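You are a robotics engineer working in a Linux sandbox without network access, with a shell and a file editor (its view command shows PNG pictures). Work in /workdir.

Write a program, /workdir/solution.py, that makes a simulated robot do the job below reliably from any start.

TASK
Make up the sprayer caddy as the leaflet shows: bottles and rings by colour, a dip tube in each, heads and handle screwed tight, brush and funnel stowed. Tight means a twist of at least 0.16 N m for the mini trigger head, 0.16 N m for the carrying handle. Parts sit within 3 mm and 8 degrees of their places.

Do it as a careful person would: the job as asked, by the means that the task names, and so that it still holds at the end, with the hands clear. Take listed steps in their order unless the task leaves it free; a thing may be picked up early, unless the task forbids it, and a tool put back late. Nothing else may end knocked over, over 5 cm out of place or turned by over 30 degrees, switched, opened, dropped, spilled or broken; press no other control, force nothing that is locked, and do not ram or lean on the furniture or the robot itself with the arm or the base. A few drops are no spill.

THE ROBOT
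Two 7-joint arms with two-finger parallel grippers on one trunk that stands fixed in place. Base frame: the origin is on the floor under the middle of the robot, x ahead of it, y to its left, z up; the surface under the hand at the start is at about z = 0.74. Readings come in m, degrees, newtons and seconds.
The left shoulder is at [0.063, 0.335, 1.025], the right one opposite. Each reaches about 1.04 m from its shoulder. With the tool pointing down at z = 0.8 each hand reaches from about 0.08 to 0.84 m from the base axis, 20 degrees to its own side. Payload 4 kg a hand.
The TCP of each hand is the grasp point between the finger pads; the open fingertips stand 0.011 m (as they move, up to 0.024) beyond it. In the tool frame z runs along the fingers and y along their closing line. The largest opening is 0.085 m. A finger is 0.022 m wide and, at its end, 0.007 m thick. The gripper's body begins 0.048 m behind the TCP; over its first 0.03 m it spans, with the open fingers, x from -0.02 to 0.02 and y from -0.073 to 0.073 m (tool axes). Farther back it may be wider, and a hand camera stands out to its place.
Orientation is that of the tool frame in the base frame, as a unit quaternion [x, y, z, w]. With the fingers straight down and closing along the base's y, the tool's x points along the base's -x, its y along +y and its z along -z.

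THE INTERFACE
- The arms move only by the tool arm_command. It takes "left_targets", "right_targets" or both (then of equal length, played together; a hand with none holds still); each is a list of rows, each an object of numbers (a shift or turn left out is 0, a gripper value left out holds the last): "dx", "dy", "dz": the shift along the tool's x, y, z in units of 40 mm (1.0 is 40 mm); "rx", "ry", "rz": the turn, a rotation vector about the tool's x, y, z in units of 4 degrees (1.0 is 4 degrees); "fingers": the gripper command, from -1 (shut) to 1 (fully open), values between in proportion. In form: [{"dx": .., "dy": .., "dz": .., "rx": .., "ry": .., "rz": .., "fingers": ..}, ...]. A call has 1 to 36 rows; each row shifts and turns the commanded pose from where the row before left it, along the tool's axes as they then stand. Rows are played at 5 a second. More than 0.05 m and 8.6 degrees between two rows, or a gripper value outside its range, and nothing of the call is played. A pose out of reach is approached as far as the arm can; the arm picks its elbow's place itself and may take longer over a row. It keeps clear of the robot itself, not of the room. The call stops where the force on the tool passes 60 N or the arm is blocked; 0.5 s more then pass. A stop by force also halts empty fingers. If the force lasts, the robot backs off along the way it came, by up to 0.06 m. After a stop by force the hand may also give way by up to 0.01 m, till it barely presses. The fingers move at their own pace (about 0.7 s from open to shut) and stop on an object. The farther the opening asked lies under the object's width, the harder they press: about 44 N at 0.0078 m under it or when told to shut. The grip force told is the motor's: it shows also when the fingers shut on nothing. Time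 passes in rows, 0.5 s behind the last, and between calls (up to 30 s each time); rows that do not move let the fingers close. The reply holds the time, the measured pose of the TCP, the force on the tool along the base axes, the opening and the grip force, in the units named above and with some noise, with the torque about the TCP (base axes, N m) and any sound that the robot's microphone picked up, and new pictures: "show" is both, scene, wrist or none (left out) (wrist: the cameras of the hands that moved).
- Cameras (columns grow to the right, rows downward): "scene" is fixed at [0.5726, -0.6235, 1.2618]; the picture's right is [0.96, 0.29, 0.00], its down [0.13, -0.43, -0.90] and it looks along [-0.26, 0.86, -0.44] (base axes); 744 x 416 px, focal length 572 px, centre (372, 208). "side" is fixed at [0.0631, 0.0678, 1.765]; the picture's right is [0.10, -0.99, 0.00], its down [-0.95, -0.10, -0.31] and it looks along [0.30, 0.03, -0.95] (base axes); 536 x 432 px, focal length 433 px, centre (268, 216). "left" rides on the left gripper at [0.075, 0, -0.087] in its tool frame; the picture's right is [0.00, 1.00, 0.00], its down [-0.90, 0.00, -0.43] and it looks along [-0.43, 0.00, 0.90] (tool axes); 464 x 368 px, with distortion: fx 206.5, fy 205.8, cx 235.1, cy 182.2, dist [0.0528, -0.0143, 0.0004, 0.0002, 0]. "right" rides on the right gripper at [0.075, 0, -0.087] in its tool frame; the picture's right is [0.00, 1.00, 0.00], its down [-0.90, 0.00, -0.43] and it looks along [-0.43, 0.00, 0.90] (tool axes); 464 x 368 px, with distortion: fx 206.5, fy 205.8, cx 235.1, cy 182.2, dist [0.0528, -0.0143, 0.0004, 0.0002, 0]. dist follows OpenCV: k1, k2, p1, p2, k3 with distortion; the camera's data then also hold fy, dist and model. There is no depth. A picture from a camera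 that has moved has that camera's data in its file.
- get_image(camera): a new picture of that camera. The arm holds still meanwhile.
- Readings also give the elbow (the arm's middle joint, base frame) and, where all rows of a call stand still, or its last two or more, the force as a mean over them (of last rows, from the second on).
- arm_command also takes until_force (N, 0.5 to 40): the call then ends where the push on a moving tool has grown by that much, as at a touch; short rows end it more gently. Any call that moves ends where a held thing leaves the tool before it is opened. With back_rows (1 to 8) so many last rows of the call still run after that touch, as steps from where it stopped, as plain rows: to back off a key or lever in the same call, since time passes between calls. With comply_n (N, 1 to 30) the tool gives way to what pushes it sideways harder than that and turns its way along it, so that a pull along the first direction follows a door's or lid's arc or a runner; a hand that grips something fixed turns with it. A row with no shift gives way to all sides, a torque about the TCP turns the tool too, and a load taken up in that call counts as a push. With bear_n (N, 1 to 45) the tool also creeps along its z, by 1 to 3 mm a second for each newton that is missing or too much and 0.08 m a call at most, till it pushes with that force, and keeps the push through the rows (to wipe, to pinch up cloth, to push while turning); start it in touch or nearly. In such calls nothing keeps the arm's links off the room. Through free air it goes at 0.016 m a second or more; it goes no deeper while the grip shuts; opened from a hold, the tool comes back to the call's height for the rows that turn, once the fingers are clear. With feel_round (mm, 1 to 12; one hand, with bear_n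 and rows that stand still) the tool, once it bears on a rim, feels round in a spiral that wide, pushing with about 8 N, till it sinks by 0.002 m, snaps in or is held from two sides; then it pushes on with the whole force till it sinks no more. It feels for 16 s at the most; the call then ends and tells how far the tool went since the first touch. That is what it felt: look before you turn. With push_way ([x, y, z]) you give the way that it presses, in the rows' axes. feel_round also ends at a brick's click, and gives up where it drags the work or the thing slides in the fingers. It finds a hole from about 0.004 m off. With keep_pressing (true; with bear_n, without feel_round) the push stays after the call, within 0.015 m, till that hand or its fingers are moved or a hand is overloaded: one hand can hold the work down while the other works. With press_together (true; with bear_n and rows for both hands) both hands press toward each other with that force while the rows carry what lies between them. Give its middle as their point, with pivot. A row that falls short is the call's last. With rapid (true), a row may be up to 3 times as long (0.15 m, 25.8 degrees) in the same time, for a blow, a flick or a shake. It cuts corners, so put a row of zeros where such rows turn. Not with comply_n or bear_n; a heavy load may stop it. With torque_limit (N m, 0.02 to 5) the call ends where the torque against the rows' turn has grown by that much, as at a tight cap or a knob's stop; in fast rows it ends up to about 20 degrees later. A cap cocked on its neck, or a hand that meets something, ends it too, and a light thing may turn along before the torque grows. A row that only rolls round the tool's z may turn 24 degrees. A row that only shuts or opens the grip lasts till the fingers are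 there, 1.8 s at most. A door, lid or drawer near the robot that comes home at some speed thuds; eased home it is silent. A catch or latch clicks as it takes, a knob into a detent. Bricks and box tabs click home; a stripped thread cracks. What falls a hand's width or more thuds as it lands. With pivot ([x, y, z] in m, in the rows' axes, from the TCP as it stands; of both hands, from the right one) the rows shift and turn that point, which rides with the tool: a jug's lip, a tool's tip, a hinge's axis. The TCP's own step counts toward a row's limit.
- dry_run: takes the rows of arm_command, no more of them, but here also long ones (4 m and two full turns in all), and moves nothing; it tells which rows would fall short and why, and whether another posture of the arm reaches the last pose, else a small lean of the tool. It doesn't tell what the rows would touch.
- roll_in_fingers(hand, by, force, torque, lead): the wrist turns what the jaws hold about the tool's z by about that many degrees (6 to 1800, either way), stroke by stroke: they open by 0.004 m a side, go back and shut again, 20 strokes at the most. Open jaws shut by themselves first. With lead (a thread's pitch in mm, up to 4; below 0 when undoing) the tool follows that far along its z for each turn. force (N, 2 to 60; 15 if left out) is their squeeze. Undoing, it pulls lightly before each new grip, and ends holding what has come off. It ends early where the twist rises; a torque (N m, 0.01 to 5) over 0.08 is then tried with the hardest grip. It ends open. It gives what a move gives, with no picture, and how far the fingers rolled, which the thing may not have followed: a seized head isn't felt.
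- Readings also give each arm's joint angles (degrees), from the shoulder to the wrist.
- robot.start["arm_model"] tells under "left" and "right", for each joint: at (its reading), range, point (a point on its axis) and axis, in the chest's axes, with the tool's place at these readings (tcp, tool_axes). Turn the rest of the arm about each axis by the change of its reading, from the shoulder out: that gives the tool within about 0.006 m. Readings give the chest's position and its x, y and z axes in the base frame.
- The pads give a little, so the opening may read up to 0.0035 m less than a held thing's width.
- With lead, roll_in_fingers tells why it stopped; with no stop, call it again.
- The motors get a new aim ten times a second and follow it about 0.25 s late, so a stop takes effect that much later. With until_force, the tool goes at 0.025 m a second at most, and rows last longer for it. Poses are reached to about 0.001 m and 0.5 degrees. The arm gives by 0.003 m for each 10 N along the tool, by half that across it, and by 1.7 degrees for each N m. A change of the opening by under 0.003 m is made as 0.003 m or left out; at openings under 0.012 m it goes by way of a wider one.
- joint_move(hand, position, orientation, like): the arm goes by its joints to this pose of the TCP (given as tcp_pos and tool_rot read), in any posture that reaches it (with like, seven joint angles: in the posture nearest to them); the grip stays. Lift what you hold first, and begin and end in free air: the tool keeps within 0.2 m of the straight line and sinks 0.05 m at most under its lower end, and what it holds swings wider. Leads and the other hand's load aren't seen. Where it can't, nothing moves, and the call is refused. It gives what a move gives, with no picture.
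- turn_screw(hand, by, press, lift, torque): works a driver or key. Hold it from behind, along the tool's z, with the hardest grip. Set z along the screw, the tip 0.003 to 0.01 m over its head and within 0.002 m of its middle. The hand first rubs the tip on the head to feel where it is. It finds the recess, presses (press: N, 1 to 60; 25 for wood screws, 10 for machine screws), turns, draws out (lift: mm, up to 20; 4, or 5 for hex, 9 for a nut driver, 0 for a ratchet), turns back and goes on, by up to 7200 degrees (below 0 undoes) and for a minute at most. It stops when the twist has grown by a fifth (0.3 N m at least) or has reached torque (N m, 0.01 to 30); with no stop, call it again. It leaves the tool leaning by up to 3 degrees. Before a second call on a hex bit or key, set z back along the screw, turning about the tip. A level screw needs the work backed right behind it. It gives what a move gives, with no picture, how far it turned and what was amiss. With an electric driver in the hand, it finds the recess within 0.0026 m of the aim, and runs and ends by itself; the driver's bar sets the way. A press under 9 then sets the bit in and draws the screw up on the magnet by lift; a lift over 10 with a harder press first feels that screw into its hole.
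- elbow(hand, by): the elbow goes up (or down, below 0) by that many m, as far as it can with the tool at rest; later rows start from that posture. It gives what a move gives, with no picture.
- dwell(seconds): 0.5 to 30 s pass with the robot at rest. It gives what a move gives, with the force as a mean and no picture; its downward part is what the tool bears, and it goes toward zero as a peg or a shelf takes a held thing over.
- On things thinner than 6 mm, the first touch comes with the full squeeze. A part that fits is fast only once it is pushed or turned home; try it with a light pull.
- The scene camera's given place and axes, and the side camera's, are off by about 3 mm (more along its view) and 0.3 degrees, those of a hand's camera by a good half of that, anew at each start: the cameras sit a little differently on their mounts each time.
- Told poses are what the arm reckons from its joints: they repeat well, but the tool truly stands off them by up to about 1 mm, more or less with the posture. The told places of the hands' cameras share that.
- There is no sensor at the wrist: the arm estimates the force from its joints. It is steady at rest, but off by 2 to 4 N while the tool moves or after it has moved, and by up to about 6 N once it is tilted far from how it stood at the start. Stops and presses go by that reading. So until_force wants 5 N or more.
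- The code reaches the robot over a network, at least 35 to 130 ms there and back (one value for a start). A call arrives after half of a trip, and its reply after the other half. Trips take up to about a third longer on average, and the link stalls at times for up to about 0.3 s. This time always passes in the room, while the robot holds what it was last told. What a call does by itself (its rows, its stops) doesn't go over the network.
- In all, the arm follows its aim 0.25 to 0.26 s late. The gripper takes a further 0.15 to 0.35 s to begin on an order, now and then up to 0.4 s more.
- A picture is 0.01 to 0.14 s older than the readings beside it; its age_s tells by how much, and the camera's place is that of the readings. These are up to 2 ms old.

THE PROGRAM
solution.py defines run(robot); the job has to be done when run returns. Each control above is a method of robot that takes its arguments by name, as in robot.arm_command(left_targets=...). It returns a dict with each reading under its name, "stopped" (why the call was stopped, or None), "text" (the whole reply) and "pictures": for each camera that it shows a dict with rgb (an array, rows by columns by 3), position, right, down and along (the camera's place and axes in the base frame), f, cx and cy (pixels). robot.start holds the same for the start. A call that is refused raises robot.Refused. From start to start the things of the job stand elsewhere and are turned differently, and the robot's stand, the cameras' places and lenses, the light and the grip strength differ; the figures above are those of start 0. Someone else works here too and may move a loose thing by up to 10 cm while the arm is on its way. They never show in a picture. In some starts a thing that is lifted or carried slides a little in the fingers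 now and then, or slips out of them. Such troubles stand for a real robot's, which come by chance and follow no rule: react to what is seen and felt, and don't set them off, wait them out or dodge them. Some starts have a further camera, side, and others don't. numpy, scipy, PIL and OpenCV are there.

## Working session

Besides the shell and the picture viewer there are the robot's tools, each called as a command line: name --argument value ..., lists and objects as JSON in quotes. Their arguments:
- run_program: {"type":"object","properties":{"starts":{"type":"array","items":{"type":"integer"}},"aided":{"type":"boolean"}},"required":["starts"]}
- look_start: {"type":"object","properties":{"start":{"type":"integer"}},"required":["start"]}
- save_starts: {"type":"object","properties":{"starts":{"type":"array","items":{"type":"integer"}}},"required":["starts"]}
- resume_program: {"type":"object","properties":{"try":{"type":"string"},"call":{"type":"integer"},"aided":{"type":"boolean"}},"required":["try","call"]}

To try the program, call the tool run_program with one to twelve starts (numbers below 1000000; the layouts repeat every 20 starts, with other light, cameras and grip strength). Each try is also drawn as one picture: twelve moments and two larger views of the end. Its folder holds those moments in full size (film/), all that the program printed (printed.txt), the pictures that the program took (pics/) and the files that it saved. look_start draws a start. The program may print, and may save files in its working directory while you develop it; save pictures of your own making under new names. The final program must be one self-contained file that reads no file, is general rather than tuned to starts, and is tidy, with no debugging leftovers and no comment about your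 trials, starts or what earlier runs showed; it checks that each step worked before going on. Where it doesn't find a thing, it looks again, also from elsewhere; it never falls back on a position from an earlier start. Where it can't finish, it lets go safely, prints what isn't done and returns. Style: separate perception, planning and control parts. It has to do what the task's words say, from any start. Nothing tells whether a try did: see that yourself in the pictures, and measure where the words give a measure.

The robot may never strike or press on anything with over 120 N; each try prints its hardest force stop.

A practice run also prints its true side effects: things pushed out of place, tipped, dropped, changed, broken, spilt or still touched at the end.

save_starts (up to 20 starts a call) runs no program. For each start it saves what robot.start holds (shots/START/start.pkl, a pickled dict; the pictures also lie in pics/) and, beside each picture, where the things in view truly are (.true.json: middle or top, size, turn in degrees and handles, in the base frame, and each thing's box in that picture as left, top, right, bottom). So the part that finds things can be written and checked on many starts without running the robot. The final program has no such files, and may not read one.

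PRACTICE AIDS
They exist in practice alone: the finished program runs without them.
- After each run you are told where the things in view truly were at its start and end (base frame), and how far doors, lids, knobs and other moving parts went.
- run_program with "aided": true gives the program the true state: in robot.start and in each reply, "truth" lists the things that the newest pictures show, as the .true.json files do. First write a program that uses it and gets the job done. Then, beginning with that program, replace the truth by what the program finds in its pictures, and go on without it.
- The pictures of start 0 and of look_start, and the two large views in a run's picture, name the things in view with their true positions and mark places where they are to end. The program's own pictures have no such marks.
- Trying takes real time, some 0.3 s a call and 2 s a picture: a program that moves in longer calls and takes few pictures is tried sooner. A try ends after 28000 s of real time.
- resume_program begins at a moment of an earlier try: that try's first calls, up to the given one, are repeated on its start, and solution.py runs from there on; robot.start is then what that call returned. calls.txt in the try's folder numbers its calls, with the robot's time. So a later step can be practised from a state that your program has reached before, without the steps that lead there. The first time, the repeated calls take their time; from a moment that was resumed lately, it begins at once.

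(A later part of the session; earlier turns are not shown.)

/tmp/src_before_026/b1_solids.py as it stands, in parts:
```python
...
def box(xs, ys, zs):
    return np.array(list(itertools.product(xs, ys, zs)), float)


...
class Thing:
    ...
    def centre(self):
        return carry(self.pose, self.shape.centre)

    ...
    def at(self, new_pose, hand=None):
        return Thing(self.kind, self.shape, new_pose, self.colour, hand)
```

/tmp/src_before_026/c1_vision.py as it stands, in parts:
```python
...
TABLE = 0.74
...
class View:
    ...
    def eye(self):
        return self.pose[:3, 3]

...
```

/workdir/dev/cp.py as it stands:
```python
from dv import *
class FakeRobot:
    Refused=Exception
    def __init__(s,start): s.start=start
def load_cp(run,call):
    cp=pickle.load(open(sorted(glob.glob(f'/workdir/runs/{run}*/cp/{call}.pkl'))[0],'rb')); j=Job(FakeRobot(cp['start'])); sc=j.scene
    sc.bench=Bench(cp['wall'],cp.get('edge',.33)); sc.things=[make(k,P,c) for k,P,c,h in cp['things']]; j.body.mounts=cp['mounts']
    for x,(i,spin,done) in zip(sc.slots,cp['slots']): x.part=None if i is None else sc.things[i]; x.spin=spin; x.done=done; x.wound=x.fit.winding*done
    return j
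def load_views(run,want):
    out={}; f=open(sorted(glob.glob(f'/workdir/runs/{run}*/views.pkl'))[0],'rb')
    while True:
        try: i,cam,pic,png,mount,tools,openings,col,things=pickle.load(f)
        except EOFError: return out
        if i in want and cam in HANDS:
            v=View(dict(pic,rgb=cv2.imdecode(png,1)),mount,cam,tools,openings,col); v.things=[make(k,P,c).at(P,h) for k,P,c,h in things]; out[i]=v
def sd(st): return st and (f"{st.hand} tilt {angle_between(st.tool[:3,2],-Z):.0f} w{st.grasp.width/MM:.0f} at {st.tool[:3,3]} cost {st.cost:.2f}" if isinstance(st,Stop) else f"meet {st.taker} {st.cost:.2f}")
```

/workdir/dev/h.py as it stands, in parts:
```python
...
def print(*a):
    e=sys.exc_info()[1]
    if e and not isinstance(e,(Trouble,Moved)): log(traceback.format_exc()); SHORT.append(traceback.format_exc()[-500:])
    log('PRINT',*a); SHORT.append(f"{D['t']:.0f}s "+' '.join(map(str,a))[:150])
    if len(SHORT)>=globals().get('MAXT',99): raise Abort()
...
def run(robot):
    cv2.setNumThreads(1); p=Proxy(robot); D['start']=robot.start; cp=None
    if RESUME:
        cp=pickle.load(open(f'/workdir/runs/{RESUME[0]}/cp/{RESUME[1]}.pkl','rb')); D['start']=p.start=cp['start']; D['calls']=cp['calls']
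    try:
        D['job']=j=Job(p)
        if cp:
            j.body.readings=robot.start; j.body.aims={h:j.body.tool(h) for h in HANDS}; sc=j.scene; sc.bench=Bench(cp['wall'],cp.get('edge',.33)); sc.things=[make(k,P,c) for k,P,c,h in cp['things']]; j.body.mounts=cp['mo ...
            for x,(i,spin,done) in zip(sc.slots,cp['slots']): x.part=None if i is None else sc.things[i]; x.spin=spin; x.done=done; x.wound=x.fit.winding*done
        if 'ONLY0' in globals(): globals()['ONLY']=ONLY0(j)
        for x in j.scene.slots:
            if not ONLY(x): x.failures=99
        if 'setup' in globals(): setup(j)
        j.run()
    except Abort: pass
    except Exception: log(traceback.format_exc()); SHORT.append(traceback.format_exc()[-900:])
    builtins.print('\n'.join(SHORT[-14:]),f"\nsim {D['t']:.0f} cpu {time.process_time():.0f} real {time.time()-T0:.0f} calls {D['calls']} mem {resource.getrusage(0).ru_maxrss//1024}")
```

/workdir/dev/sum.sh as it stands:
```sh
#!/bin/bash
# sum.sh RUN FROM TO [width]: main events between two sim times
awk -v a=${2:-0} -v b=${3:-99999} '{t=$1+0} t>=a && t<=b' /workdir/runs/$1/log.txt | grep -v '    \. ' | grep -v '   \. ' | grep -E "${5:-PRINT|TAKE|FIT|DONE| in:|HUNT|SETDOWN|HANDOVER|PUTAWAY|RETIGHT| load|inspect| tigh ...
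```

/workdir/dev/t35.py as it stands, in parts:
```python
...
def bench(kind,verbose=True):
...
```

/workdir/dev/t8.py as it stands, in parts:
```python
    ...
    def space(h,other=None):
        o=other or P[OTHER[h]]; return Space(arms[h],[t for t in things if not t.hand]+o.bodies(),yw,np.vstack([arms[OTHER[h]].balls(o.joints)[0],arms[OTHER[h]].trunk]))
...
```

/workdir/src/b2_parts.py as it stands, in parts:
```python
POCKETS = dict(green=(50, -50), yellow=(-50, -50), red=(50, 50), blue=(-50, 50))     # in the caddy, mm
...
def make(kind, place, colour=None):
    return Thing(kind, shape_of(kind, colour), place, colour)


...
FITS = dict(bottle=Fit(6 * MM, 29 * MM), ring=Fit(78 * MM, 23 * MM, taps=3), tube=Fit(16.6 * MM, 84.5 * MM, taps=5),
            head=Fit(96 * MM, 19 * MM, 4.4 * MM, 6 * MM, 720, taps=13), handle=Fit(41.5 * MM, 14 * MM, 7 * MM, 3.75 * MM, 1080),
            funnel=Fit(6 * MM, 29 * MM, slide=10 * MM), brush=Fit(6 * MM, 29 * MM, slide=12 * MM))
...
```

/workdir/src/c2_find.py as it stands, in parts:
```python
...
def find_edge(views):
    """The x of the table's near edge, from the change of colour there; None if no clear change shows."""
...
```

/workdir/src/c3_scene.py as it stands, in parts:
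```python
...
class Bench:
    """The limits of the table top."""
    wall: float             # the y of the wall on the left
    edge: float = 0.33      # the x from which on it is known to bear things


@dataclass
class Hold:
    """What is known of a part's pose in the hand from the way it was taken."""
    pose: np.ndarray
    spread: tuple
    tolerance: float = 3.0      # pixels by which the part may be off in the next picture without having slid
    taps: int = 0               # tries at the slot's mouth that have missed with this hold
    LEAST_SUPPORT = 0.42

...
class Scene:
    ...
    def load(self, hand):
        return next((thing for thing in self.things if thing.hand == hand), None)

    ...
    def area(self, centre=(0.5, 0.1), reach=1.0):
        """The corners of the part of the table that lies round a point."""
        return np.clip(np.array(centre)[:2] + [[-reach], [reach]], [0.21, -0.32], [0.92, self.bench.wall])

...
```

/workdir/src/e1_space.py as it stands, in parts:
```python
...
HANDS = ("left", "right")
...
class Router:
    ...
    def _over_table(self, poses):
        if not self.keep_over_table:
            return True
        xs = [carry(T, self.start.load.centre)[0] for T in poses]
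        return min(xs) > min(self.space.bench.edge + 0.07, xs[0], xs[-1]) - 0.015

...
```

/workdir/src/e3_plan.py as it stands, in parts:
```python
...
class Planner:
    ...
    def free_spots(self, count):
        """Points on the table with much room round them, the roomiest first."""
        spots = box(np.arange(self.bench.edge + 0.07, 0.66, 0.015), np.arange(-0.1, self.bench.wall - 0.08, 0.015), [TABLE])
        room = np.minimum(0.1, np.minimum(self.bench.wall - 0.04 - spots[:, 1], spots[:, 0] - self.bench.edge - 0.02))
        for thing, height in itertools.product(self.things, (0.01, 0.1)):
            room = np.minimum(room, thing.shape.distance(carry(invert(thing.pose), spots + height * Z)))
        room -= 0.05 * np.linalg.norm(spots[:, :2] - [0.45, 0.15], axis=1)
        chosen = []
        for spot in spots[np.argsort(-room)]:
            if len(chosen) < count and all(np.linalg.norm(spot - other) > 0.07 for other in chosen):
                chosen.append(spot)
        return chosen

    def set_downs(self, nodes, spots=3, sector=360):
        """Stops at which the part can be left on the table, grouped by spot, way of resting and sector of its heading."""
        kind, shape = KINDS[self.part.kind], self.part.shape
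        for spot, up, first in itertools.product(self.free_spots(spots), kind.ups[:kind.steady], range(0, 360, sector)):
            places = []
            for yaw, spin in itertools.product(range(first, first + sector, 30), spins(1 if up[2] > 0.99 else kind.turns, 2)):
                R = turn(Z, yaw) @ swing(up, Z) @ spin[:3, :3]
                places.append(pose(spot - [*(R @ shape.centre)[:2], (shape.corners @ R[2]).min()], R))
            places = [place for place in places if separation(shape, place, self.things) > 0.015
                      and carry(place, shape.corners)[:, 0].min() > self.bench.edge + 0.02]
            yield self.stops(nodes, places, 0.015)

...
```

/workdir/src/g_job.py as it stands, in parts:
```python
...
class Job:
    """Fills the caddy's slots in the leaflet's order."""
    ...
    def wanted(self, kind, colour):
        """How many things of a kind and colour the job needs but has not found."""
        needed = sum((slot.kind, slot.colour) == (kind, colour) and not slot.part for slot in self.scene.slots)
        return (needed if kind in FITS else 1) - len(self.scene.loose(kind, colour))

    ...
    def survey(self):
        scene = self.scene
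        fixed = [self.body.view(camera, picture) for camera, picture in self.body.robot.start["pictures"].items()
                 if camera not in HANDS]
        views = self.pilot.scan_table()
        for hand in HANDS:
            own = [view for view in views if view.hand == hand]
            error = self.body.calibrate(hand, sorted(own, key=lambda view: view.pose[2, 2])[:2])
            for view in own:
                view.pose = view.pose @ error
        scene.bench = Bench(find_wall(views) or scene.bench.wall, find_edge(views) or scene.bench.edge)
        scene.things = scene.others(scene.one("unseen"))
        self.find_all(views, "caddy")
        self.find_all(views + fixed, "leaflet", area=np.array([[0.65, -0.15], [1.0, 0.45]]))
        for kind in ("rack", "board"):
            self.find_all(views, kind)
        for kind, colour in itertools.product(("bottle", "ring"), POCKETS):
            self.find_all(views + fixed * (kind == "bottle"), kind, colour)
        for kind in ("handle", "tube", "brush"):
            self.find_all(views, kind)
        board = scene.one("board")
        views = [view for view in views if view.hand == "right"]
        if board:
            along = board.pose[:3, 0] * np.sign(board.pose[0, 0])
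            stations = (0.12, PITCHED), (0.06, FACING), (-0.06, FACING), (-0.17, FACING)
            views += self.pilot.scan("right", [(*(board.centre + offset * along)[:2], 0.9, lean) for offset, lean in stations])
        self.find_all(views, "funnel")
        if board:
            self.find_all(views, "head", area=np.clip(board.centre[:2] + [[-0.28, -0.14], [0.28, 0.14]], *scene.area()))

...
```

View /workdir/v/m.png

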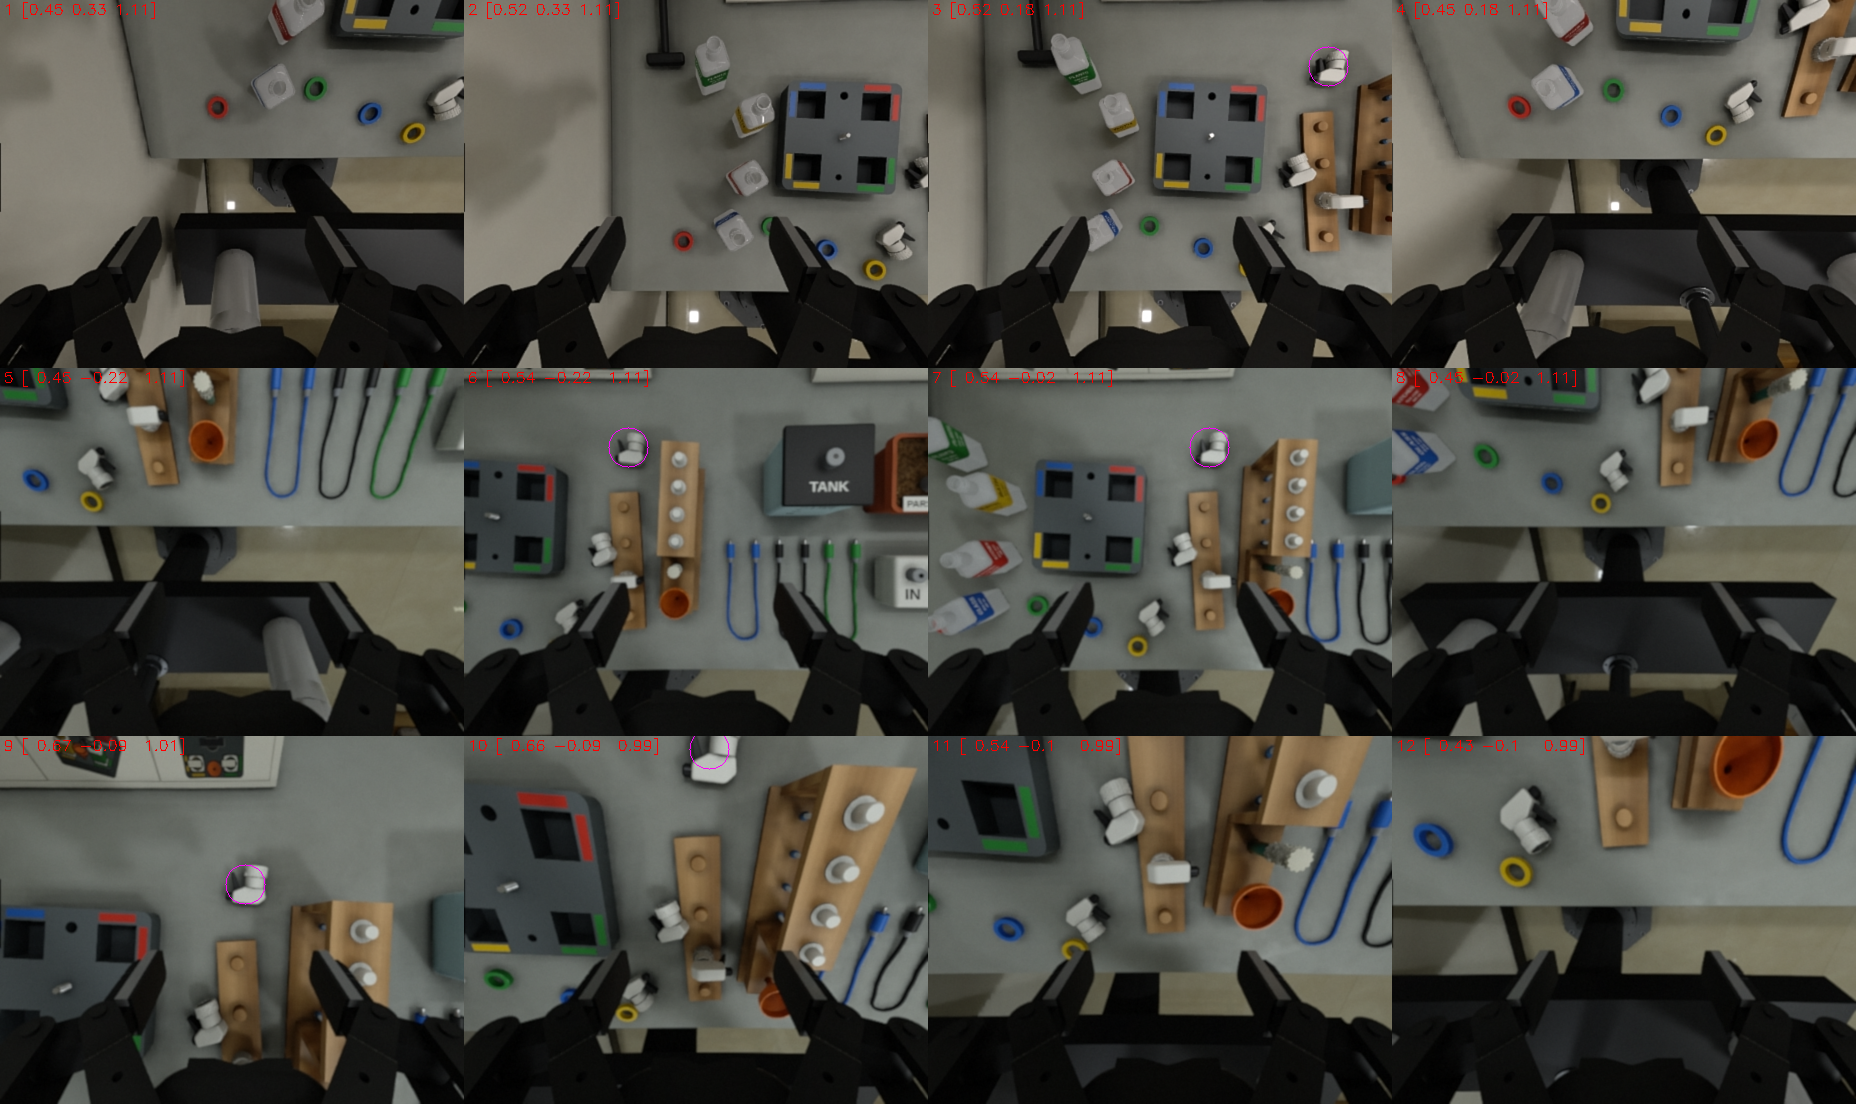

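```bash
cd /workdir; python3 - <<'EOF'
def sub(f,a,b,n=1):
    s=open(f).read(); assert s.count(a)>=1,(f,a); 
    if n==1: assert s.count(a)==1,(f,a,s.count(a))
    open(f,'w').write(s.replace(a,b))
sub('src/c3_scene.py','''    wall: float             # the y of the wall on the left
    edge: float = 0.33      # the x from which on it is known to bear things
''','''    wall: float             # the y of the wall on the left
    edge: float = None      # the x of the near edge, if that has been seen

    @property
    def bears_from(self):
        """The x from which on the table is sure to be there."""
        return self.edge or 0.33

    @property
    def corners(self):
        return [self.edge or 0.21, -0.32], [0.92, self.wall]
''')
sub('src/c3_scene.py','[0.21, -0.32], [0.92, self.bench.wall])','*self.bench.corners)')
sub('src/e1_space.py','self.space.bench.edge + 0.07','self.space.bench.bears_from + 0.07')
sub('src/e3_plan.py','''        spots = box(np.arange(self.bench.edge + 0.07, 0.66, 0.015), np.arange(-0.1, self.bench.wall - 0.08, 0.015), [TABLE])
        room = np.minimum(0.1, np.minimum(self.bench.wall - 0.04 - spots[:, 1], spots[:, 0] - self.bench.edge - 0.02))
''','''        edge, wall = self.bench.bears_from, self.bench.wall
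        spots = box(np.arange(edge + 0.07, 0.66, 0.015), np.arange(-0.1, wall - 0.08, 0.015), [TABLE])
        room = np.minimum(0.1, np.minimum(wall - 0.04 - spots[:, 1], spots[:, 0] - edge - 0.02))
''')
sub('src/e3_plan.py','self.bench.edge + 0.02','self.bench.bears_from + 0.02')
sub('src/g_job.py','find_edge(views) or scene.bench.edge)','find_edge(views))')
sub('dev/h.py',"cp.get('edge',.33)","cp.get('edge')")
sub('dev/cp.py',"cp.get('edge',.33)","cp.get('edge')")
sub('dev/cp.py',"if i in want and cam in HANDS:","if i in want and cam in HANDS or fixed and cam not in HANDS:")
sub('dev/cp.py',"def load_views(run,want):","def load_views(run,want,fixed=False):")
sub('dev/cp.py',"mount,cam,tools,openings,col); v.things=[make(k,P,c).at(P,h) for k,P,c,h in things]; out[i]=v","mount,cam if cam in HANDS else None,tools,openings,col); v.things=[make(k,P,c).at(P,h) for k,P,c,h in things]; out[i if cam in HANDS else cam]=v")
EOF
cat > dev/t44.py <<'EOF'
"""offline survey from saved views"""
from cp import *
_search=search
def survey(run,verbose=False):
    first=min(int(os.path.basename(f)[:-4]) for f in glob.glob(f'/workdir/runs/{run}/cp/*.pkl')); cp=pickle.load(open(f'/workdir/runs/{run}/cp/{first}.pkl','rb'))
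    vs=load_views(run,range(1,13),True); cp['start']['pictures']={k:k for k in vs if isinstance(k,str)}; j=Job(FakeRobot(cp['start']))
    j.body.view=lambda c,p:vs[c]; j.pilot.scan_table=lambda:[vs[i] for i in range(1,9)]
    close=[vs[i] for i in range(9,13) if vs[i].hand=='right' and vs[i].eye[2]<1.08]; j.pilot.scan=lambda *a:close
    out=[]
    def search(*a,**k):
        r=_search(*a,**k); out.append(r); return r
    globals()['search']=search; t=time.time(); j.survey()
    miss=[f'{k}{j.wanted(k,c)}' for k in ('caddy','rack','board','leaflet',*FITS) for c in (POCKETS if k in('bottle','ring') else [None]) if j.wanted(k,c)>0]
    print(run,j.scene.bench.edge and round(j.scene.bench.edge,3),'MISSING' if miss else '',*miss,'|',*[f'{r.thing.kind[:3]} m{r.match:.2f} s{r.support:.2f}{r.thing.centre[:2].round(2) if not r.credible else ""}' for r in out if r.thing.kind in('head','handle','funnel') or not r.credible],f't{time.time()-t:.0f}',flush=True)
    return j,vs
if __name__=='__main__':
    for s in eval(sys.argv[1]): survey(f'02{5+s//10}_start{s}')
EOF
cd dev; (timeout 570 python3 t44.py "[17,10,11,12,13,14,15,16,18,19]" > /tmp/a.txt 2>&1 & timeout 570 python3 t44.py "range(10)" > /tmp/b.txt 2>&1; wait); cat /tmp/a.txt /tmp/b.txt
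```

```text
026_start17 0.324  | t27
026_start10 0.326  | t29
026_start11 0.328  | t25
026_start12 None  | t25
026_start13 None  | t26
026_start14 0.276  | t27
026_start15 None  | t26
026_start16 0.276  | t25
026_start18 None  | t25
026_start19 0.276  | t27
025_start0 None  | t30
025_start1 0.278  | t30
025_start2 0.276  | t29
025_start3 0.276  | t24
025_start4 0.276  | t29
025_start5 0.278  | t26
025_start6 None  | t27
025_start7 0.326  | t24
025_start8 0.276  | t24
025_start9 None  | t29
```

```bash
cd /workdir/dev; sed -i "s/globals()\['search'\]=search/import dv; dv.search=search/; s/{r.thing.centre\[:2\].round(2) if not r.credible else \"\"}/{r.thing.centre[:2].round(2) if not r.credible or r.support<.6 else \"\"}/" t44.py; (timeout 570 python3 t44.py "[17,10,11,12,13,14,15,16,18,19]" > /tmp/a.txt 2>&1 & timeout 570 python3 t44.py "range(10)" > /tmp/b.txt 2>&1; wait); cat /tmp/a.txt /tmp/b.txt
```

```text
026_start17 0.324  | han m0.49 s0.91 fun m0.43 s0.70 hea m0.39 s0.69 hea m0.34 s0.68 hea m0.20 s0.65 hea m-0.08 s0.65 t27
026_start10 0.326  | han m0.51 s0.66 fun m0.40 s0.73 hea m0.35 s0.73 hea m0.26 s0.68 hea m0.21 s0.70 hea m0.03 s0.73 t23
026_start11 0.328  | han m0.59 s0.76 fun m0.40 s0.72 hea m0.39 s0.76 hea m0.34 s0.75 hea m0.28 s0.77 hea m0.09 s0.70 t22
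026_start12 None  | han m0.70 s0.81 fun m0.33 s0.85 hea m0.42 s0.76 hea m0.07 s0.75 hea m0.13 s0.77 hea m0.27 s0.76 t25
026_start13 None  | han m0.64 s0.86 fun m0.45 s0.87 hea m0.35 s0.73 hea m0.21 s0.76 hea m0.25 s0.79 hea m-0.02 s0.77 t28
026_start14 0.276  | han m0.67 s0.75 fun m0.45 s0.68 hea m0.28 s0.69 hea m0.04 s0.66 hea m-0.03 s0.70 hea m0.00 s0.67 t28
026_start15 None  | han m0.45 s0.78 fun m0.42 s0.80 hea m0.39 s0.75 hea m0.34 s0.74 hea m0.24 s0.76 hea m0.20 s0.74 t29
026_start16 0.276  | han m0.62 s0.75 fun m0.55 s0.81 hea m0.29 s0.77 hea m0.26 s0.74 hea m0.24 s0.74 hea m0.07 s0.79 t26
026_start18 None  | han m0.77 s0.77 fun m0.45 s0.77 hea m0.22 s0.71 hea m0.27 s0.73 hea m0.19 s0.72 hea m0.05 s0.70 t29
026_start19 0.276  | han m0.63 s0.88 fun m0.54 s0.83 hea m0.47 s0.72 hea m0.22 s0.69 hea m0.19 s0.70 hea m0.08 s0.74 t29
025_start0 None  | han m0.67 s0.72 fun m0.34 s0.81 hea m0.54 s0.77 hea m0.33 s0.73 hea m0.15 s0.75 hea m0.21 s0.73 t29
025_start1 0.278  | han m0.61 s0.75 fun m0.52 s0.75 hea m0.43 s0.71 hea m0.17 s0.70 hea m0.18 s0.69 hea m0.13 s0.68 t24
025_start2 0.276  | han m0.61 s0.78 fun m0.46 s0.70 hea m0.19 s0.72 hea m0.24 s0.66 hea m0.16 s0.70 hea m-0.03 s0.76 t22
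025_start3 0.276  | han m0.67 s0.83 fun m0.57 s0.76 hea m0.46 s0.73 hea m0.23 s0.70 hea m0.24 s0.67 hea m-0.02 s0.70 t23
025_start4 0.276  | han m0.60 s0.82 fun m0.51 s0.85 hea m0.39 s0.75 hea m0.32 s0.77 hea m0.29 s0.79 hea m0.21 s0.76 t30
025_start5 0.278  | han m0.61 s0.62 fun m0.37 s0.81 hea m0.42 s0.77 hea m0.47 s0.74 hea m0.39 s0.78 hea m0.16 s0.72 t31
025_start6 None  | han m0.72 s0.75 fun m0.44 s0.67 hea m0.30 s0.65 hea m0.16 s0.69 hea m0.17 s0.63 hea m0.19 s0.64 t32
025_start7 0.326  | han m0.57 s0.81 fun m0.33 s0.78 hea m0.47 s0.75 hea m0.44 s0.75 hea m0.32 s0.71 hea m0.22 s0.75 t26
025_start8 0.276  | han m0.65 s0.84 fun m0.47 s0.73 hea m0.24 s0.71 hea m0.25 s0.67 hea m0.04 s0.70 hea m-0.06 s0.76 t28
025_start9 None  | han m0.61 s0.82 fun m0.37 s0.78 hea m0.37 s0.79 hea m0.41 s0.76 hea m0.33 s0.78 hea m0.05 s0.76 t30
```

```bash
cd /workdir; awk '{t=$1+0} t>=1120 && t<=1200' runs/026_start10/log.txt | grep -v recheck | cut -c1-230 | awk 'NR<14 || NR>52' | head -50
```

```text
1122s c669 u93    . joint l 0  [0.5605 0.3457 1.4199] F [-1.4, 0.2, -0.8] Mz 0.05 w 0.0409 0.1 q [ 7  0 11 56 -3 74  3]
1122s c670 u93    . arm_c r 2  [0.4621 0.0037 1.0236] F [1.7, 1.8, -1.7] Mz 0.21 w 0.0181 23.8 q [ 11  25  -5  98 -52  61  14]
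1122s c671 u93  load head m-0.09 s0.74 d[ 3.1  0.2 -1.5] r[-0.1  6.5  0.9] [ 3.1  0.2 51.9]  v131  px2.0 ov143
1122s c671 u93 FIT head at the yellow pocket right tilt 6 w18 at [0.5242 0.1507 0.8939] cost 0.11 open 0.032 rise 0.025
1122s c671 u93 REFUSED joint_move it found no way there; nothing moved
1129s c673 u93    . arm_c r 29  [0.5749 0.1646 0.9587] F [1.3, -0.5, 1.3] Mz -0.07 w 0.0181 24.2 q [ 43  64 -15  17  18  95 148]
1130s c674 u93    . arm_c r 2  [0.5749 0.1644 0.9588] F [1.4, -0.6, 1.5] Mz -0.03 w 0.0181 24.5 q [ 43  64 -15  17  18  95 148]
1130s c675 u93  aim [0.5242 0.1486 0.842 ] d[-1.6 -0.   0. ] r[0. 0. 0.] ov144
1132s c676 u93    . arm_c r 2  [0.5217 0.1472 0.9387] F [1.3, -0.7, 1.2] Mz 0.09 w 0.0181 24.7 q [ 42  51 -15  48  16  77 142]
1133s c677 u93    . arm_c r 2 {'until_force': 12.0} [0.5216 0.1474 0.92  ] F [0.5, -0.1, 1.3] Mz 0.16 w 0.0181 24.4 q [ 42  52 -15  50  16  74 142]
1134s c678 u93    . arm_c r 2  [0.5217 0.1476 0.9204] F [0.6, 0.1, 1.5] Mz 0.16 w 0.0181 24.0 q [ 42  52 -15  50  16  74 142]
1134s c679 u94  load head m-0.07 s0.70 d[ 3.8 -1.1 -1.8] r[-1.6  7.7 -0.3] [ 3.8 -1.1 51.6]  v133 SLID px2.6 ov145
1134s c679 u94  aim [0.5264 0.1491 0.842 ] d[0.5 0.3 0. ] r[0. 0. 0.] ov146
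1172s c706 u94   wind 40.0 twist 0.1 w0.0181
1175s c707 u95    . arm_c r 13 {'bear_n': 12, 'torque_limit': 0.35} [0.5295 0.1515 0.8941] F [0.4, 0.1, 12.3] Mz 0.01 w 0.0181 23.9 q [ 47  69   2  15   0 102  28]
1175s c707 u95     . off [1.7 0.6 3.9]
1175s c707 u95   wind 120.3 twist 0.01 w0.0181
1182s c708 u95    . arm_c r 29 {'bear_n': 12, 'torque_limit': 0.35} [0.5228 0.1487 0.8922] F [-0.9, -1.6, 11.6] Mz 0.11 w 0.0181 24.2 q [  60   53   33   57  -27   69 -158]
1182s c708 u95     . off [ 2.3 -0.   3.8]
1182s c708 u95   wind 320.2 twist 0.11 w0.0181
1183s c709 u95    . arm_c r 1  [0.5237 0.1487 0.8923] F [-1.1, -0.8, 7.4] Mz 0.08 w 0.0181 24.2 q [  60   53   33   57  -27   69 -158]
1184s c710 u95    . arm_c r 1  [0.5233 0.1486 0.8924] F [0.4, 0.1, 0.6] Mz 0.05 w 0.0319 0.1 q [  60   53   33   57  -27   69 -158]
1187s c711 u95    . arm_c r 5 {'until_force': 12.0} [0.5196 0.1439 0.9308] F [0.5, 0.6, -0.2] Mz 0.11 w 0.0319 0.0 q [  60   50   34   55  -26   73 -158]
1187s c711 u95     . off [ 0.9 -1.2 -6.2]
1187s c711 u95 PRINT Trouble: the right hand cannot turn back for a new grip.
1188s c712 u95    . arm_c l 2  [0.5603 0.3454 1.4197] F [-0.8, -1.6, -1.5] Mz 0.23 w 0.0409 0.1 q [ 7  0 11 56 -3 74  3]
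1188s c713 u95    . arm_c r 2  [0.5194 0.1441 0.9307] F [0.4, 0.5, -0.2] Mz 0.1 w 0.0319 0.0 q [  60   50   34   55  -26   73 -158]
1198s c714 u95    . joint r 0  [ 0.5597 -0.3449  1.4196] F [-0.3, -1.4, -0.7] Mz 0.12 w 0.0319 0.1 q [ 4  0  8 57 -3 73  3]
1199s c715 u95    . arm_c l 1  [0.5603 0.3454 1.4197] F [-1.1, -2.3, -1.2] Mz 0.34 w 0.0851 0.0 q [ 7  0 11 56 -3 74  3]
```

```bash
cd /workdir; cat dev/taps.py; python3 dev/taps.py 026 head | cut -c1-200 | grep -v "True [-0-9.]* |"; python3 dev/taps.py 026 handle | cut -c1-200;  python3 dev/taps.py 026 funnel | cut -c1-200
```

```text
import re,sys,glob
kind=sys.argv[2]
for f in sorted(glob.glob(f'/workdir/runs/{sys.argv[1]}*/log.txt')):
    zs=[];on=False;loads=[]
    for l in open(f):
        if ' FIT '+kind in l: on=True; zs=[]; loads=[]
        if on and ' load ' in l: m=re.search(r's(0\.\d+) d\[.*?\] r\[(.*?)\] \[(.*?)\]',l); loads.append((m.group(1),m.group(3).split(),'S'*('SLID' in l)))
        if on and "until_force': 7.0" in l: zs.append([float(x) for x in re.search(r"\} \[(.*?)\]",l).group(1).split()])
        if on and ' in: '+kind in l:
            d=[float(x) for x in re.search(r'd\[(.*?)\]',l).group(1).split()]; ok='True' in l
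            z0=zs[-1][2]*1000-(d[2] if ok else d[2]-2)
            print(f.split('/')[3],l.split()[0],ok,' '.join(f'{z[2]*1000-z0:.1f}' for z in zs),'| xy',d[:2],loads[-1] if loads else '',end=''); on=False
            if not ok or kind not in('head','handle'): print()
        if ' tight '+kind in l: print('  ',l.split('turned')[1].split()[0])
        elif 'PRINT' in l and ('does not get' in l or 'lost its' in l or 'turn' in l): print('  ',l.strip()[:90])
026_start10 949s True 9.4 2.9 | xy [0.7, 0.6] ('0.67', ['3.8', '0.5', '50.9'], '')   721
026_start10 1169s True 7.0 8.4 8.7 8.9 8.7 8.9 6.7 2.2 | xy [-2.0, 0.1] ('0.74', ['3.7', '-0.8', '51.8'], '')   1187s c711 u95 PRINT Trouble: the right hand cannot turn back for a new grip.
026_start11 684s True 5.2 5.3 6.9 5.1 5.0 4.6 5.1 5.0 0.2 | xy [0.4, -1.3] ('0.81', ['0.', '0.5', '53.'], '')   741
026_start11 892s False 31.3 31.4 31.4 31.6 31.5 31.3 31.1 30.9 31.6 31.2 31.5 31.3 31.5 | xy [0.8, 1.3] ('0.69', ['2.3', '-0.1', '50.6'], '')
026_start11 966s False 26.3 27.9 28.0 27.3 27.8 26.2 26.2 27.7 28.1 27.7 28.3 28.3 28.0 | xy [-1.7, -0.5] ('0.69', ['1.6', '-0.1', '52.5'], '')
026_start11 1055s True 6.3 6.8 5.1 6.5 4.8 4.3 | xy [0.3, -0.1] ('0.74', ['1.2', '0.5', '53.4'], '')   733
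026_start12 651s True 8.1 1.5 | xy [-0.0, 0.8] ('0.77', ['1.2', '1.7', '53.6'], 'S')   717
026_start12 829s True 8.3 8.3 8.5 7.8 8.4 8.2 8.2 6.1 8.2 1.6 | xy [-1.0, -1.0] ('0.69', ['4.3', '-1.3', '49.7'], 'S')   1067
026_start13 1238s True 6.2 8.2 6.8 8.4 1.9 | xy [0.5, 1.0] ('0.79', ['-0.9', '0.7', '51.2'], 'S')   753
026_start14 722s False 26.8 25.2 26.5 26.6 28.2 28.5 25.4 25.3 27.0 27.4 26.6 27.8 26.7 | xy [0.2, 0.4] ('0.64', ['1.2', '-0.3', '51.2'], '')
026_start14 785s False 25.3 25.3 26.2 25.3 26.2 25.3 26.1 26.6 27.0 27.0 26.8 26.9 26.6 | xy [2.4, 0.6] ('0.69', ['0.3', '-0.4', '51.7'], '')
026_start14 880s False 26.9 26.7 28.5 28.3 26.8 28.5 26.9 26.6 28.5 26.8 28.4 28.2 28.5 | xy [-0.3, 1.6] ('0.67', ['4.3', '-1.2', '52.7'], '')
026_start14 960s False 25.5 25.6 26.0 27.6 26.0 27.9 25.6 27.2 27.9 27.3 27.8 25.8 27.6 | xy [-1.0, -1.4] ('0.63', ['3.9', '-0.2', '53.'], 'S')
026_start14 1347s True 6.7 2.0 | xy [-0.5, 0.8] ('0.80', ['7.1', '1.9', '49.2'], '')   721
026_start14 1503s False 26.2 26.5 26.5 28.1 26.5 28.3 28.1 27.9 28.3 28.2 26.4 28.1 26.4 | xy [-1.6, 0.4] ('0.64', ['-1.2', '-0.1', '52.7'], '')
026_start14 1565s False 30.2 30.3 30.3 30.3 30.1 30.4 30.1 26.4 29.0 28.4 28.3 28.2 28.6 | xy [-2.8, 1.1] ('0.67', ['0.8', '-0.1', '51.5'], '')
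026_start14 1639s True 9.6 7.1 9.5 7.7 9.4 9.6 9.6 2.9 | xy [0.8, -1.6] ('0.73', ['12.2', '0.1', '46.3'], '')   749
026_start15 994s True 6.3 5.7 6.2 7.1 6.1 1.1 | xy [-0.2, -1.0] ('0.76', ['-2.1', '-0.8', '53.9'], 'S')   749
026_start15 1174s True 6.4 6.4 6.4 6.3 6.3 6.4 1.5 | xy [0.4, -0.7] ('0.76', ['1.4', '-0.1', '53.7'], 'S')   745
026_start16 756s True 9.4 2.3 | xy [-1.1, 1.0] ('0.70', ['2.6', '0.5', '54.6'], '')   753
026_start16 936s True 10.5 10.6 10.8 10.4 10.9 12.4 12.2 12.5 11.6 12.4 4.9 4.6 4.7 5.1 | xy [-0.1, -1.4] ('0.59', ['0.6', '-0.1', '53.5'], '')   745
026_start17 665s True 8.6 1.5 | xy [-0.6, -0.2] ('0.70', ['2.1', '0.2', '53.1'], '')   1041
026_start18 851s True 5.1 5.0 0.6 | xy [-0.5, -0.1] ('0.67', ['0.3', '-0.3', '53.4'], '')   721
026_start18 1055s False 27.5 27.5 26.1 25.4 27.3 26.1 27.7 27.5 26.0 27.6 26.0 27.8 27.7 | xy [1.9, -0.6] ('0.84', ['4.1', '0.9', '50.5'], '')
026_start18 1097s True 6.7 5.9 7.9 6.7 8.1 8.3 1.6 | xy [0.4, 0.4] ('0.82', ['6.4', '0.2', '52.2'], '')   721
   1187s c711 u95 PRINT Trouble: the right hand cannot turn back for a new grip.
026_start10 1508s True 0.6 | xy [-0.7, 1.4] ('0.68', ['-1.8', '-0.6', '156.4'], '')   1081
026_start11 1547s True -3.6 | xy [-0.2, -0.9] ('0.68', ['-0.3', '1.', '154.7'], '')   1081
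026_start12 1417s False 19.9 7.6 7.8 7.8 8.0 7.8 7.7 | xy [0.6, 0.9] ('0.72', ['-0.6', '-0.', '153.2'], 'S')
026_start12 1441s True 1.3 | xy [1.4, 1.2] ('0.75', ['-2.3', '-2.', '159.5'], '')   1081
026_start13 1398s True 2.5 | xy [-1.0, 1.7] ('0.71', ['-0.8', '1.', '158.1'], '')   1084
026_start14 1809s True -1.1 | xy [0.3, 0.3] ('0.69', ['-1.1', '0.1', '157.7'], '')   1080
026_start15 1387s True 13.7 1.6 | xy [-0.7, 1.8] ('0.71', ['-1.6', '0.7', '156.2'], '')   1081
026_start16 1481s True -0.6 | xy [0.1, -0.4] ('0.72', ['-2.6', '-0.6', '157.1'], 'S')   1085
026_start18 1483s True 2.4 | xy [0.3, 1.7] ('0.75', ['-4.2', '0.7', '157.8'], '')   1085
026_start19 1177s True 3.1 | xy [-0.1, 0.9] ('0.73', ['2.9', '0.4', '155.4'], '')   1080
   1187s c711 u95 PRINT Trouble: the right hand cannot turn back for a new grip.
026_start10 1661s True 0.4 | xy [0.5, -0.6] ('0.66', ['0.6', '-20.2', '79.2'], '')
026_start11 1698s True -0.8 | xy [-1.0, 0.6] ('0.78', ['-3.6', '20.4', '79.5'], '')
026_start12 1604s True 0.2 | xy [0.7, -0.2] ('0.77', ['-0.1', '-19.2', '80.4'], '')
026_start13 1556s True -0.9 | xy [-0.0, 0.5] ('0.67', ['0.7', '19.3', '80.'], '')
026_start14 1960s True 0.0 | xy [-0.3, -0.3] ('0.67', ['0.5', '-19.3', '80.1'], '')
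026_start15 1541s True -0.2 | xy [0.2, -0.4] ('0.67', ['-1.3', '-19.', '80.4'], '')
026_start16 1632s True -0.1 | xy [0.3, -0.0] ('0.69', ['-0.4', '-19.1', '80.7'], '')
026_start17 1493s False 19.2 19.4 19.5 19.2 19.3 19.5 19.2 | xy [0.3, 0.3] ('0.60', ['0.', '-0.4', '75.6'], '')
026_start17 1522s True -0.1 | xy [-0.1, 0.0] ('0.71', ['-6.5', '0.', '75.7'], '')
026_start18 1652s True -0.4 | xy [0.0, -0.5] ('0.77', ['0.9', '-19.7', '80.6'], '')
026_start19 1358s True 0.3 | xy [0.0, -0.4] ('0.84', ['1.', '19.', '79.8'], 'S')
```

```bash
cd /workdir; dev/sum.sh 026_start14 620 1080 200 'PRINT|TAKE|FIT|DONE| in:|SETDOWN|HANDOVER|PUTAWAY| load|aim|offered' 
```

```text
625s c410 u58  load head m0.00 s0.67 d[ 0.4  0.7 -0.8] r[-1.6 -1.1  0.7] [36.3 10.5  3.4]  v88  px1.6 ov107
625s c410 u58 HANDOVER head right [0.5231 0.0182 0.9898] 0.32
641s c419 u58  offered head m0.14 s0.67 d[ 2.5 -1.4 -2.1] r[-1.8  2.6  0.3] v90 ov108
656s c427 u58  load head m-0.31 s0.70 d[ 2.1  0.3 -2.1] r[-0.2  7.3  0.2] [ 2.1  0.3 51.3]  v91  px3.0 ov109
656s c427 u58 FIT head at the green pocket right tilt 7 w18 at [0.5009 0.0562 0.8932] cost 0.01 open 0.032 rise 0.025
662s c430 u59  aim [0.5054 0.0525 0.842 ] d[ 0.9 -0.2  0. ] r[0. 0. 0.] ov110
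666s c434 u59  load head m-0.33 s0.67 d[-0.3 -0.2 -1.4] r[-1.1  2.6  1. ] [-0.3 -0.2 52. ]  v93 SLID px2.3 ov111
666s c434 u59  aim [0.5054 0.0525 0.842 ] d[ 0.7 -0.3  0. ] r[0. 0. 0.] ov112
668s c437 u60  load head m0.04 s0.66 d[ 1.  -0.5 -0.8] r[-0.5  4.4 -1.1] [ 0.7 -0.8 51.2]  v94  px2.0 ov113
668s c437 u60  aim [0.5054 0.0525 0.842 ] d[ 0.6 -0.3  0. ] r[0. 0. 0.] ov114
671s c440 u61  load head m-0.23 s0.64 d[ 1.4 -0.1 -0.8] r[-0.9  4.5 -1.5] [ 1.2 -0.3 51.2]  v95  px0.8 ov115
671s c440 u61  aim [0.5054 0.0524 0.842 ] d[ 0.6 -0.4  0. ] r[0. 0. 0.] ov116
722s c482 u61  in: head False calls 42 d[ 0.2  0.4 28.7] r[ 0.1  0.1 -0.1] seat [0.5054 0.0524 0.842 ]
724s c483 u61 PRINT Trouble: the head at the green pocket does not go in.
726s c485 u61 FIT head at the green pocket right tilt 7 w18 at [0.5023 0.0577 0.8929] cost 0.04 open 0.032 rise 0.025
728s c488 u61  aim [0.5059 0.053  0.842 ] d[ 1.5 -0.6  0. ] r[0. 0. 0.] ov117
732s c492 u62  load head m-0.31 s0.72 d[ 0.7  0.1 -0.4] r[-1.5 -0.2 -2.8] [ 0.4 -0.1 51.6]  v98 SLID px1.9 ov118
732s c492 u62  aim [0.506 0.053 0.842] d[ 1.4 -0.6  0. ] r[0. 0. 0.] ov119
734s c495 u62  load head m-0.19 s0.69 d[-0.2 -0.3  0.1] r[ 0.2 -0.7 -0.1] [ 0.3 -0.4 51.7]  v99  px0.4 ov120
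734s c495 u62  aim [0.506 0.053 0.842] d[ 1.4 -0.6  0. ] r[0. 0. 0.] ov121
785s c537 u63  in: head False calls 42 d[ 2.4  0.6 28.6] r[-0.5  0.2  0.2] seat [0.506 0.053 0.842]
786s c538 u63 PRINT Trouble: the head at the green pocket does not go in.
788s c540 u63 PUTAWAY head
788s c540 u63 SETDOWN head right tilt 3 w18 at [0.395  0.2775 0.7917] cost 0.28 open 0.032 rise 0.015
796s c544 u63  load head m-0.11 s0.71 d[-0.6 -0.8  0.4] r[ 0.1 -1.1 -0.4] [-0.2 -1.  52. ]  v101  px0.9 ov122
804s c548 u63 TAKE head right tilt 0 w18 at [0.3963 0.275  0.7934] cost 0.26 open 0.032 rise 0.016 0.0015
820s c561 u64  load head m-0.14 s0.67 d[ 2.2 -1.4  0.4] r[-0.4  2.  -0.4] [ 2.3 -1.4 54. ]  v104 SLID px3.3 ov125
820s c561 u64 FIT head at the yellow pocket right tilt 2 w18 at [0.4958 0.1553 0.896 ] cost 0.12 open 0.032 rise 0.025
824s c564 u64  aim [0.496  0.1514 0.842 ] d[-0.4 -1.1  0. ] r[0. 0. 0.] ov126
827s c568 u65  load head m0.08 s0.60 d[ 2.5  0.3 -1.9] r[-0.4  5.9 -0.3] [ 4.8 -1.1 52. ]  v106 SLID px2.0 ov127
827s c568 u65  aim [0.4981 0.1514 0.842 ] d[ 1.7 -1.1  0. ] r[0. 0. 0.] ov128
830s c571 u65  load head m0.03 s0.67 d[-0.5 -0.1  0.7] r[-0.4  0.3  0. ] [ 4.3 -1.2 52.7]  v107  px0.4 ov129
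830s c571 u65  aim [0.4983 0.1513 0.842 ] d[ 1.8 -1.   0. ] r[0. 0. 0.] ov130
880s c613 u66  in: head False calls 42 d[-0.3  1.6 30.5] r[-0.1 -0.2  0.1] seat [0.4983 0.1513 0.842 ]
882s c614 u66 PRINT Trouble: the head at the yellow pocket does not go in.
884s c616 u66 FIT head at the yellow pocket right tilt 8 w18 at [0.4992 0.1493 0.8948] cost 0.24 open 0.032 rise 0.025
896s c619 u66  aim [0.4993 0.1532 0.842 ] d[ 1.6 -0.4  0. ] r[0. 0. 0.] ov131
899s c623 u67  load head m-0.29 s0.64 d[-0.8  1.1  0.8] r[ 0.7 -5.2  0.2] [ 4.   0.  52.8]  v110 SLID px3.4 ov132
899s c623 u67  aim [0.4994 0.1533 0.842 ] d[ 1.5 -0.5  0. ] r[0. 0. 0.] ov133
903s c626 u68  load head m-0.02 s0.61 d[ 2.2  0.1 -0.9] r[0.  6.4 0.4] [ 6.2  0.1 51.9]  v111 SLID px2.1 ov134
903s c626 u68  aim [0.4994 0.1533 0.842 ] d[ 1.3 -0.7  0. ] r[0. 0. 0.] ov135
906s c629 u68  load head m-0.29 s0.63 d[-2.3 -0.2  1.1] r[ 0.3 -6.5 -0. ] [ 3.9 -0.2 53. ]  v112 SLID px2.1 ov136
906s c629 u69  aim [0.4994 0.1533 0.842 ] d[ 1.3 -0.7  0. ] r[0. 0. 0.] ov137
960s c672 u69  in: head False calls 42 d[-1.  -1.4 29.6] r[ 0.1 -0.1 -0. ] seat [0.4994 0.1533 0.842 ]
962s c673 u69 PRINT Trouble: the head at the yellow pocket does not go in.
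963s c675 u69 PUTAWAY head
963s c675 u69 SETDOWN head right tilt 3 w18 at [0.4131 0.2707 0.7931] cost 0.28 open 0.032 rise 0.015
972s c681 u70  load head m-0.20 s0.61 d[-1.2 -0.1  0.9] r[-0.6 -4.3 -0.2] [ 2.6 -0.3 53.9]  v115 SLID px1.8 ov138
980s c685 u70 TAKE head left tilt 0 w18 at [0.4144 0.2701 0.7934] cost 0.06 open 0.032 rise 0.016 0.0015
1005s c699 u70  load head m-0.17 s0.68 d[-0.4  0.3 -0.3] r[-0.1  0.6  0.2] [-0.5  0.3 53.7]  v118  px1.1 ov141
1005s c699 u70 FIT head at the red pocket left tilt 1 w18 at [0.6056 0.0638 0.8957] cost 0.01 open 0.032 rise 0.025
1016s c703 u71  aim [0.6075 0.0636 0.842 ] d[-0.3 -0.5  0. ] r[0. 0. 0.] ov142
1020s c707 u71  load head m-0.34 s0.77 d[ 0.1  2.1 -0.4] r[-0.9  0.7  0.4] [-0.1  2.1 53.6]  v120 SLID px2.1 ov143
1020s c707 u71  aim [0.6072 0.0636 0.842 ] d[-0.3 -0.5  0. ] r[0. 0. 0.] ov144
1026s c709 u71  in: head True calls 2 d[ 0.4 -0.5  0.4] r[ 0.  -0.1 -0.1] seat [0.6072 0.0636 0.842 ]
```

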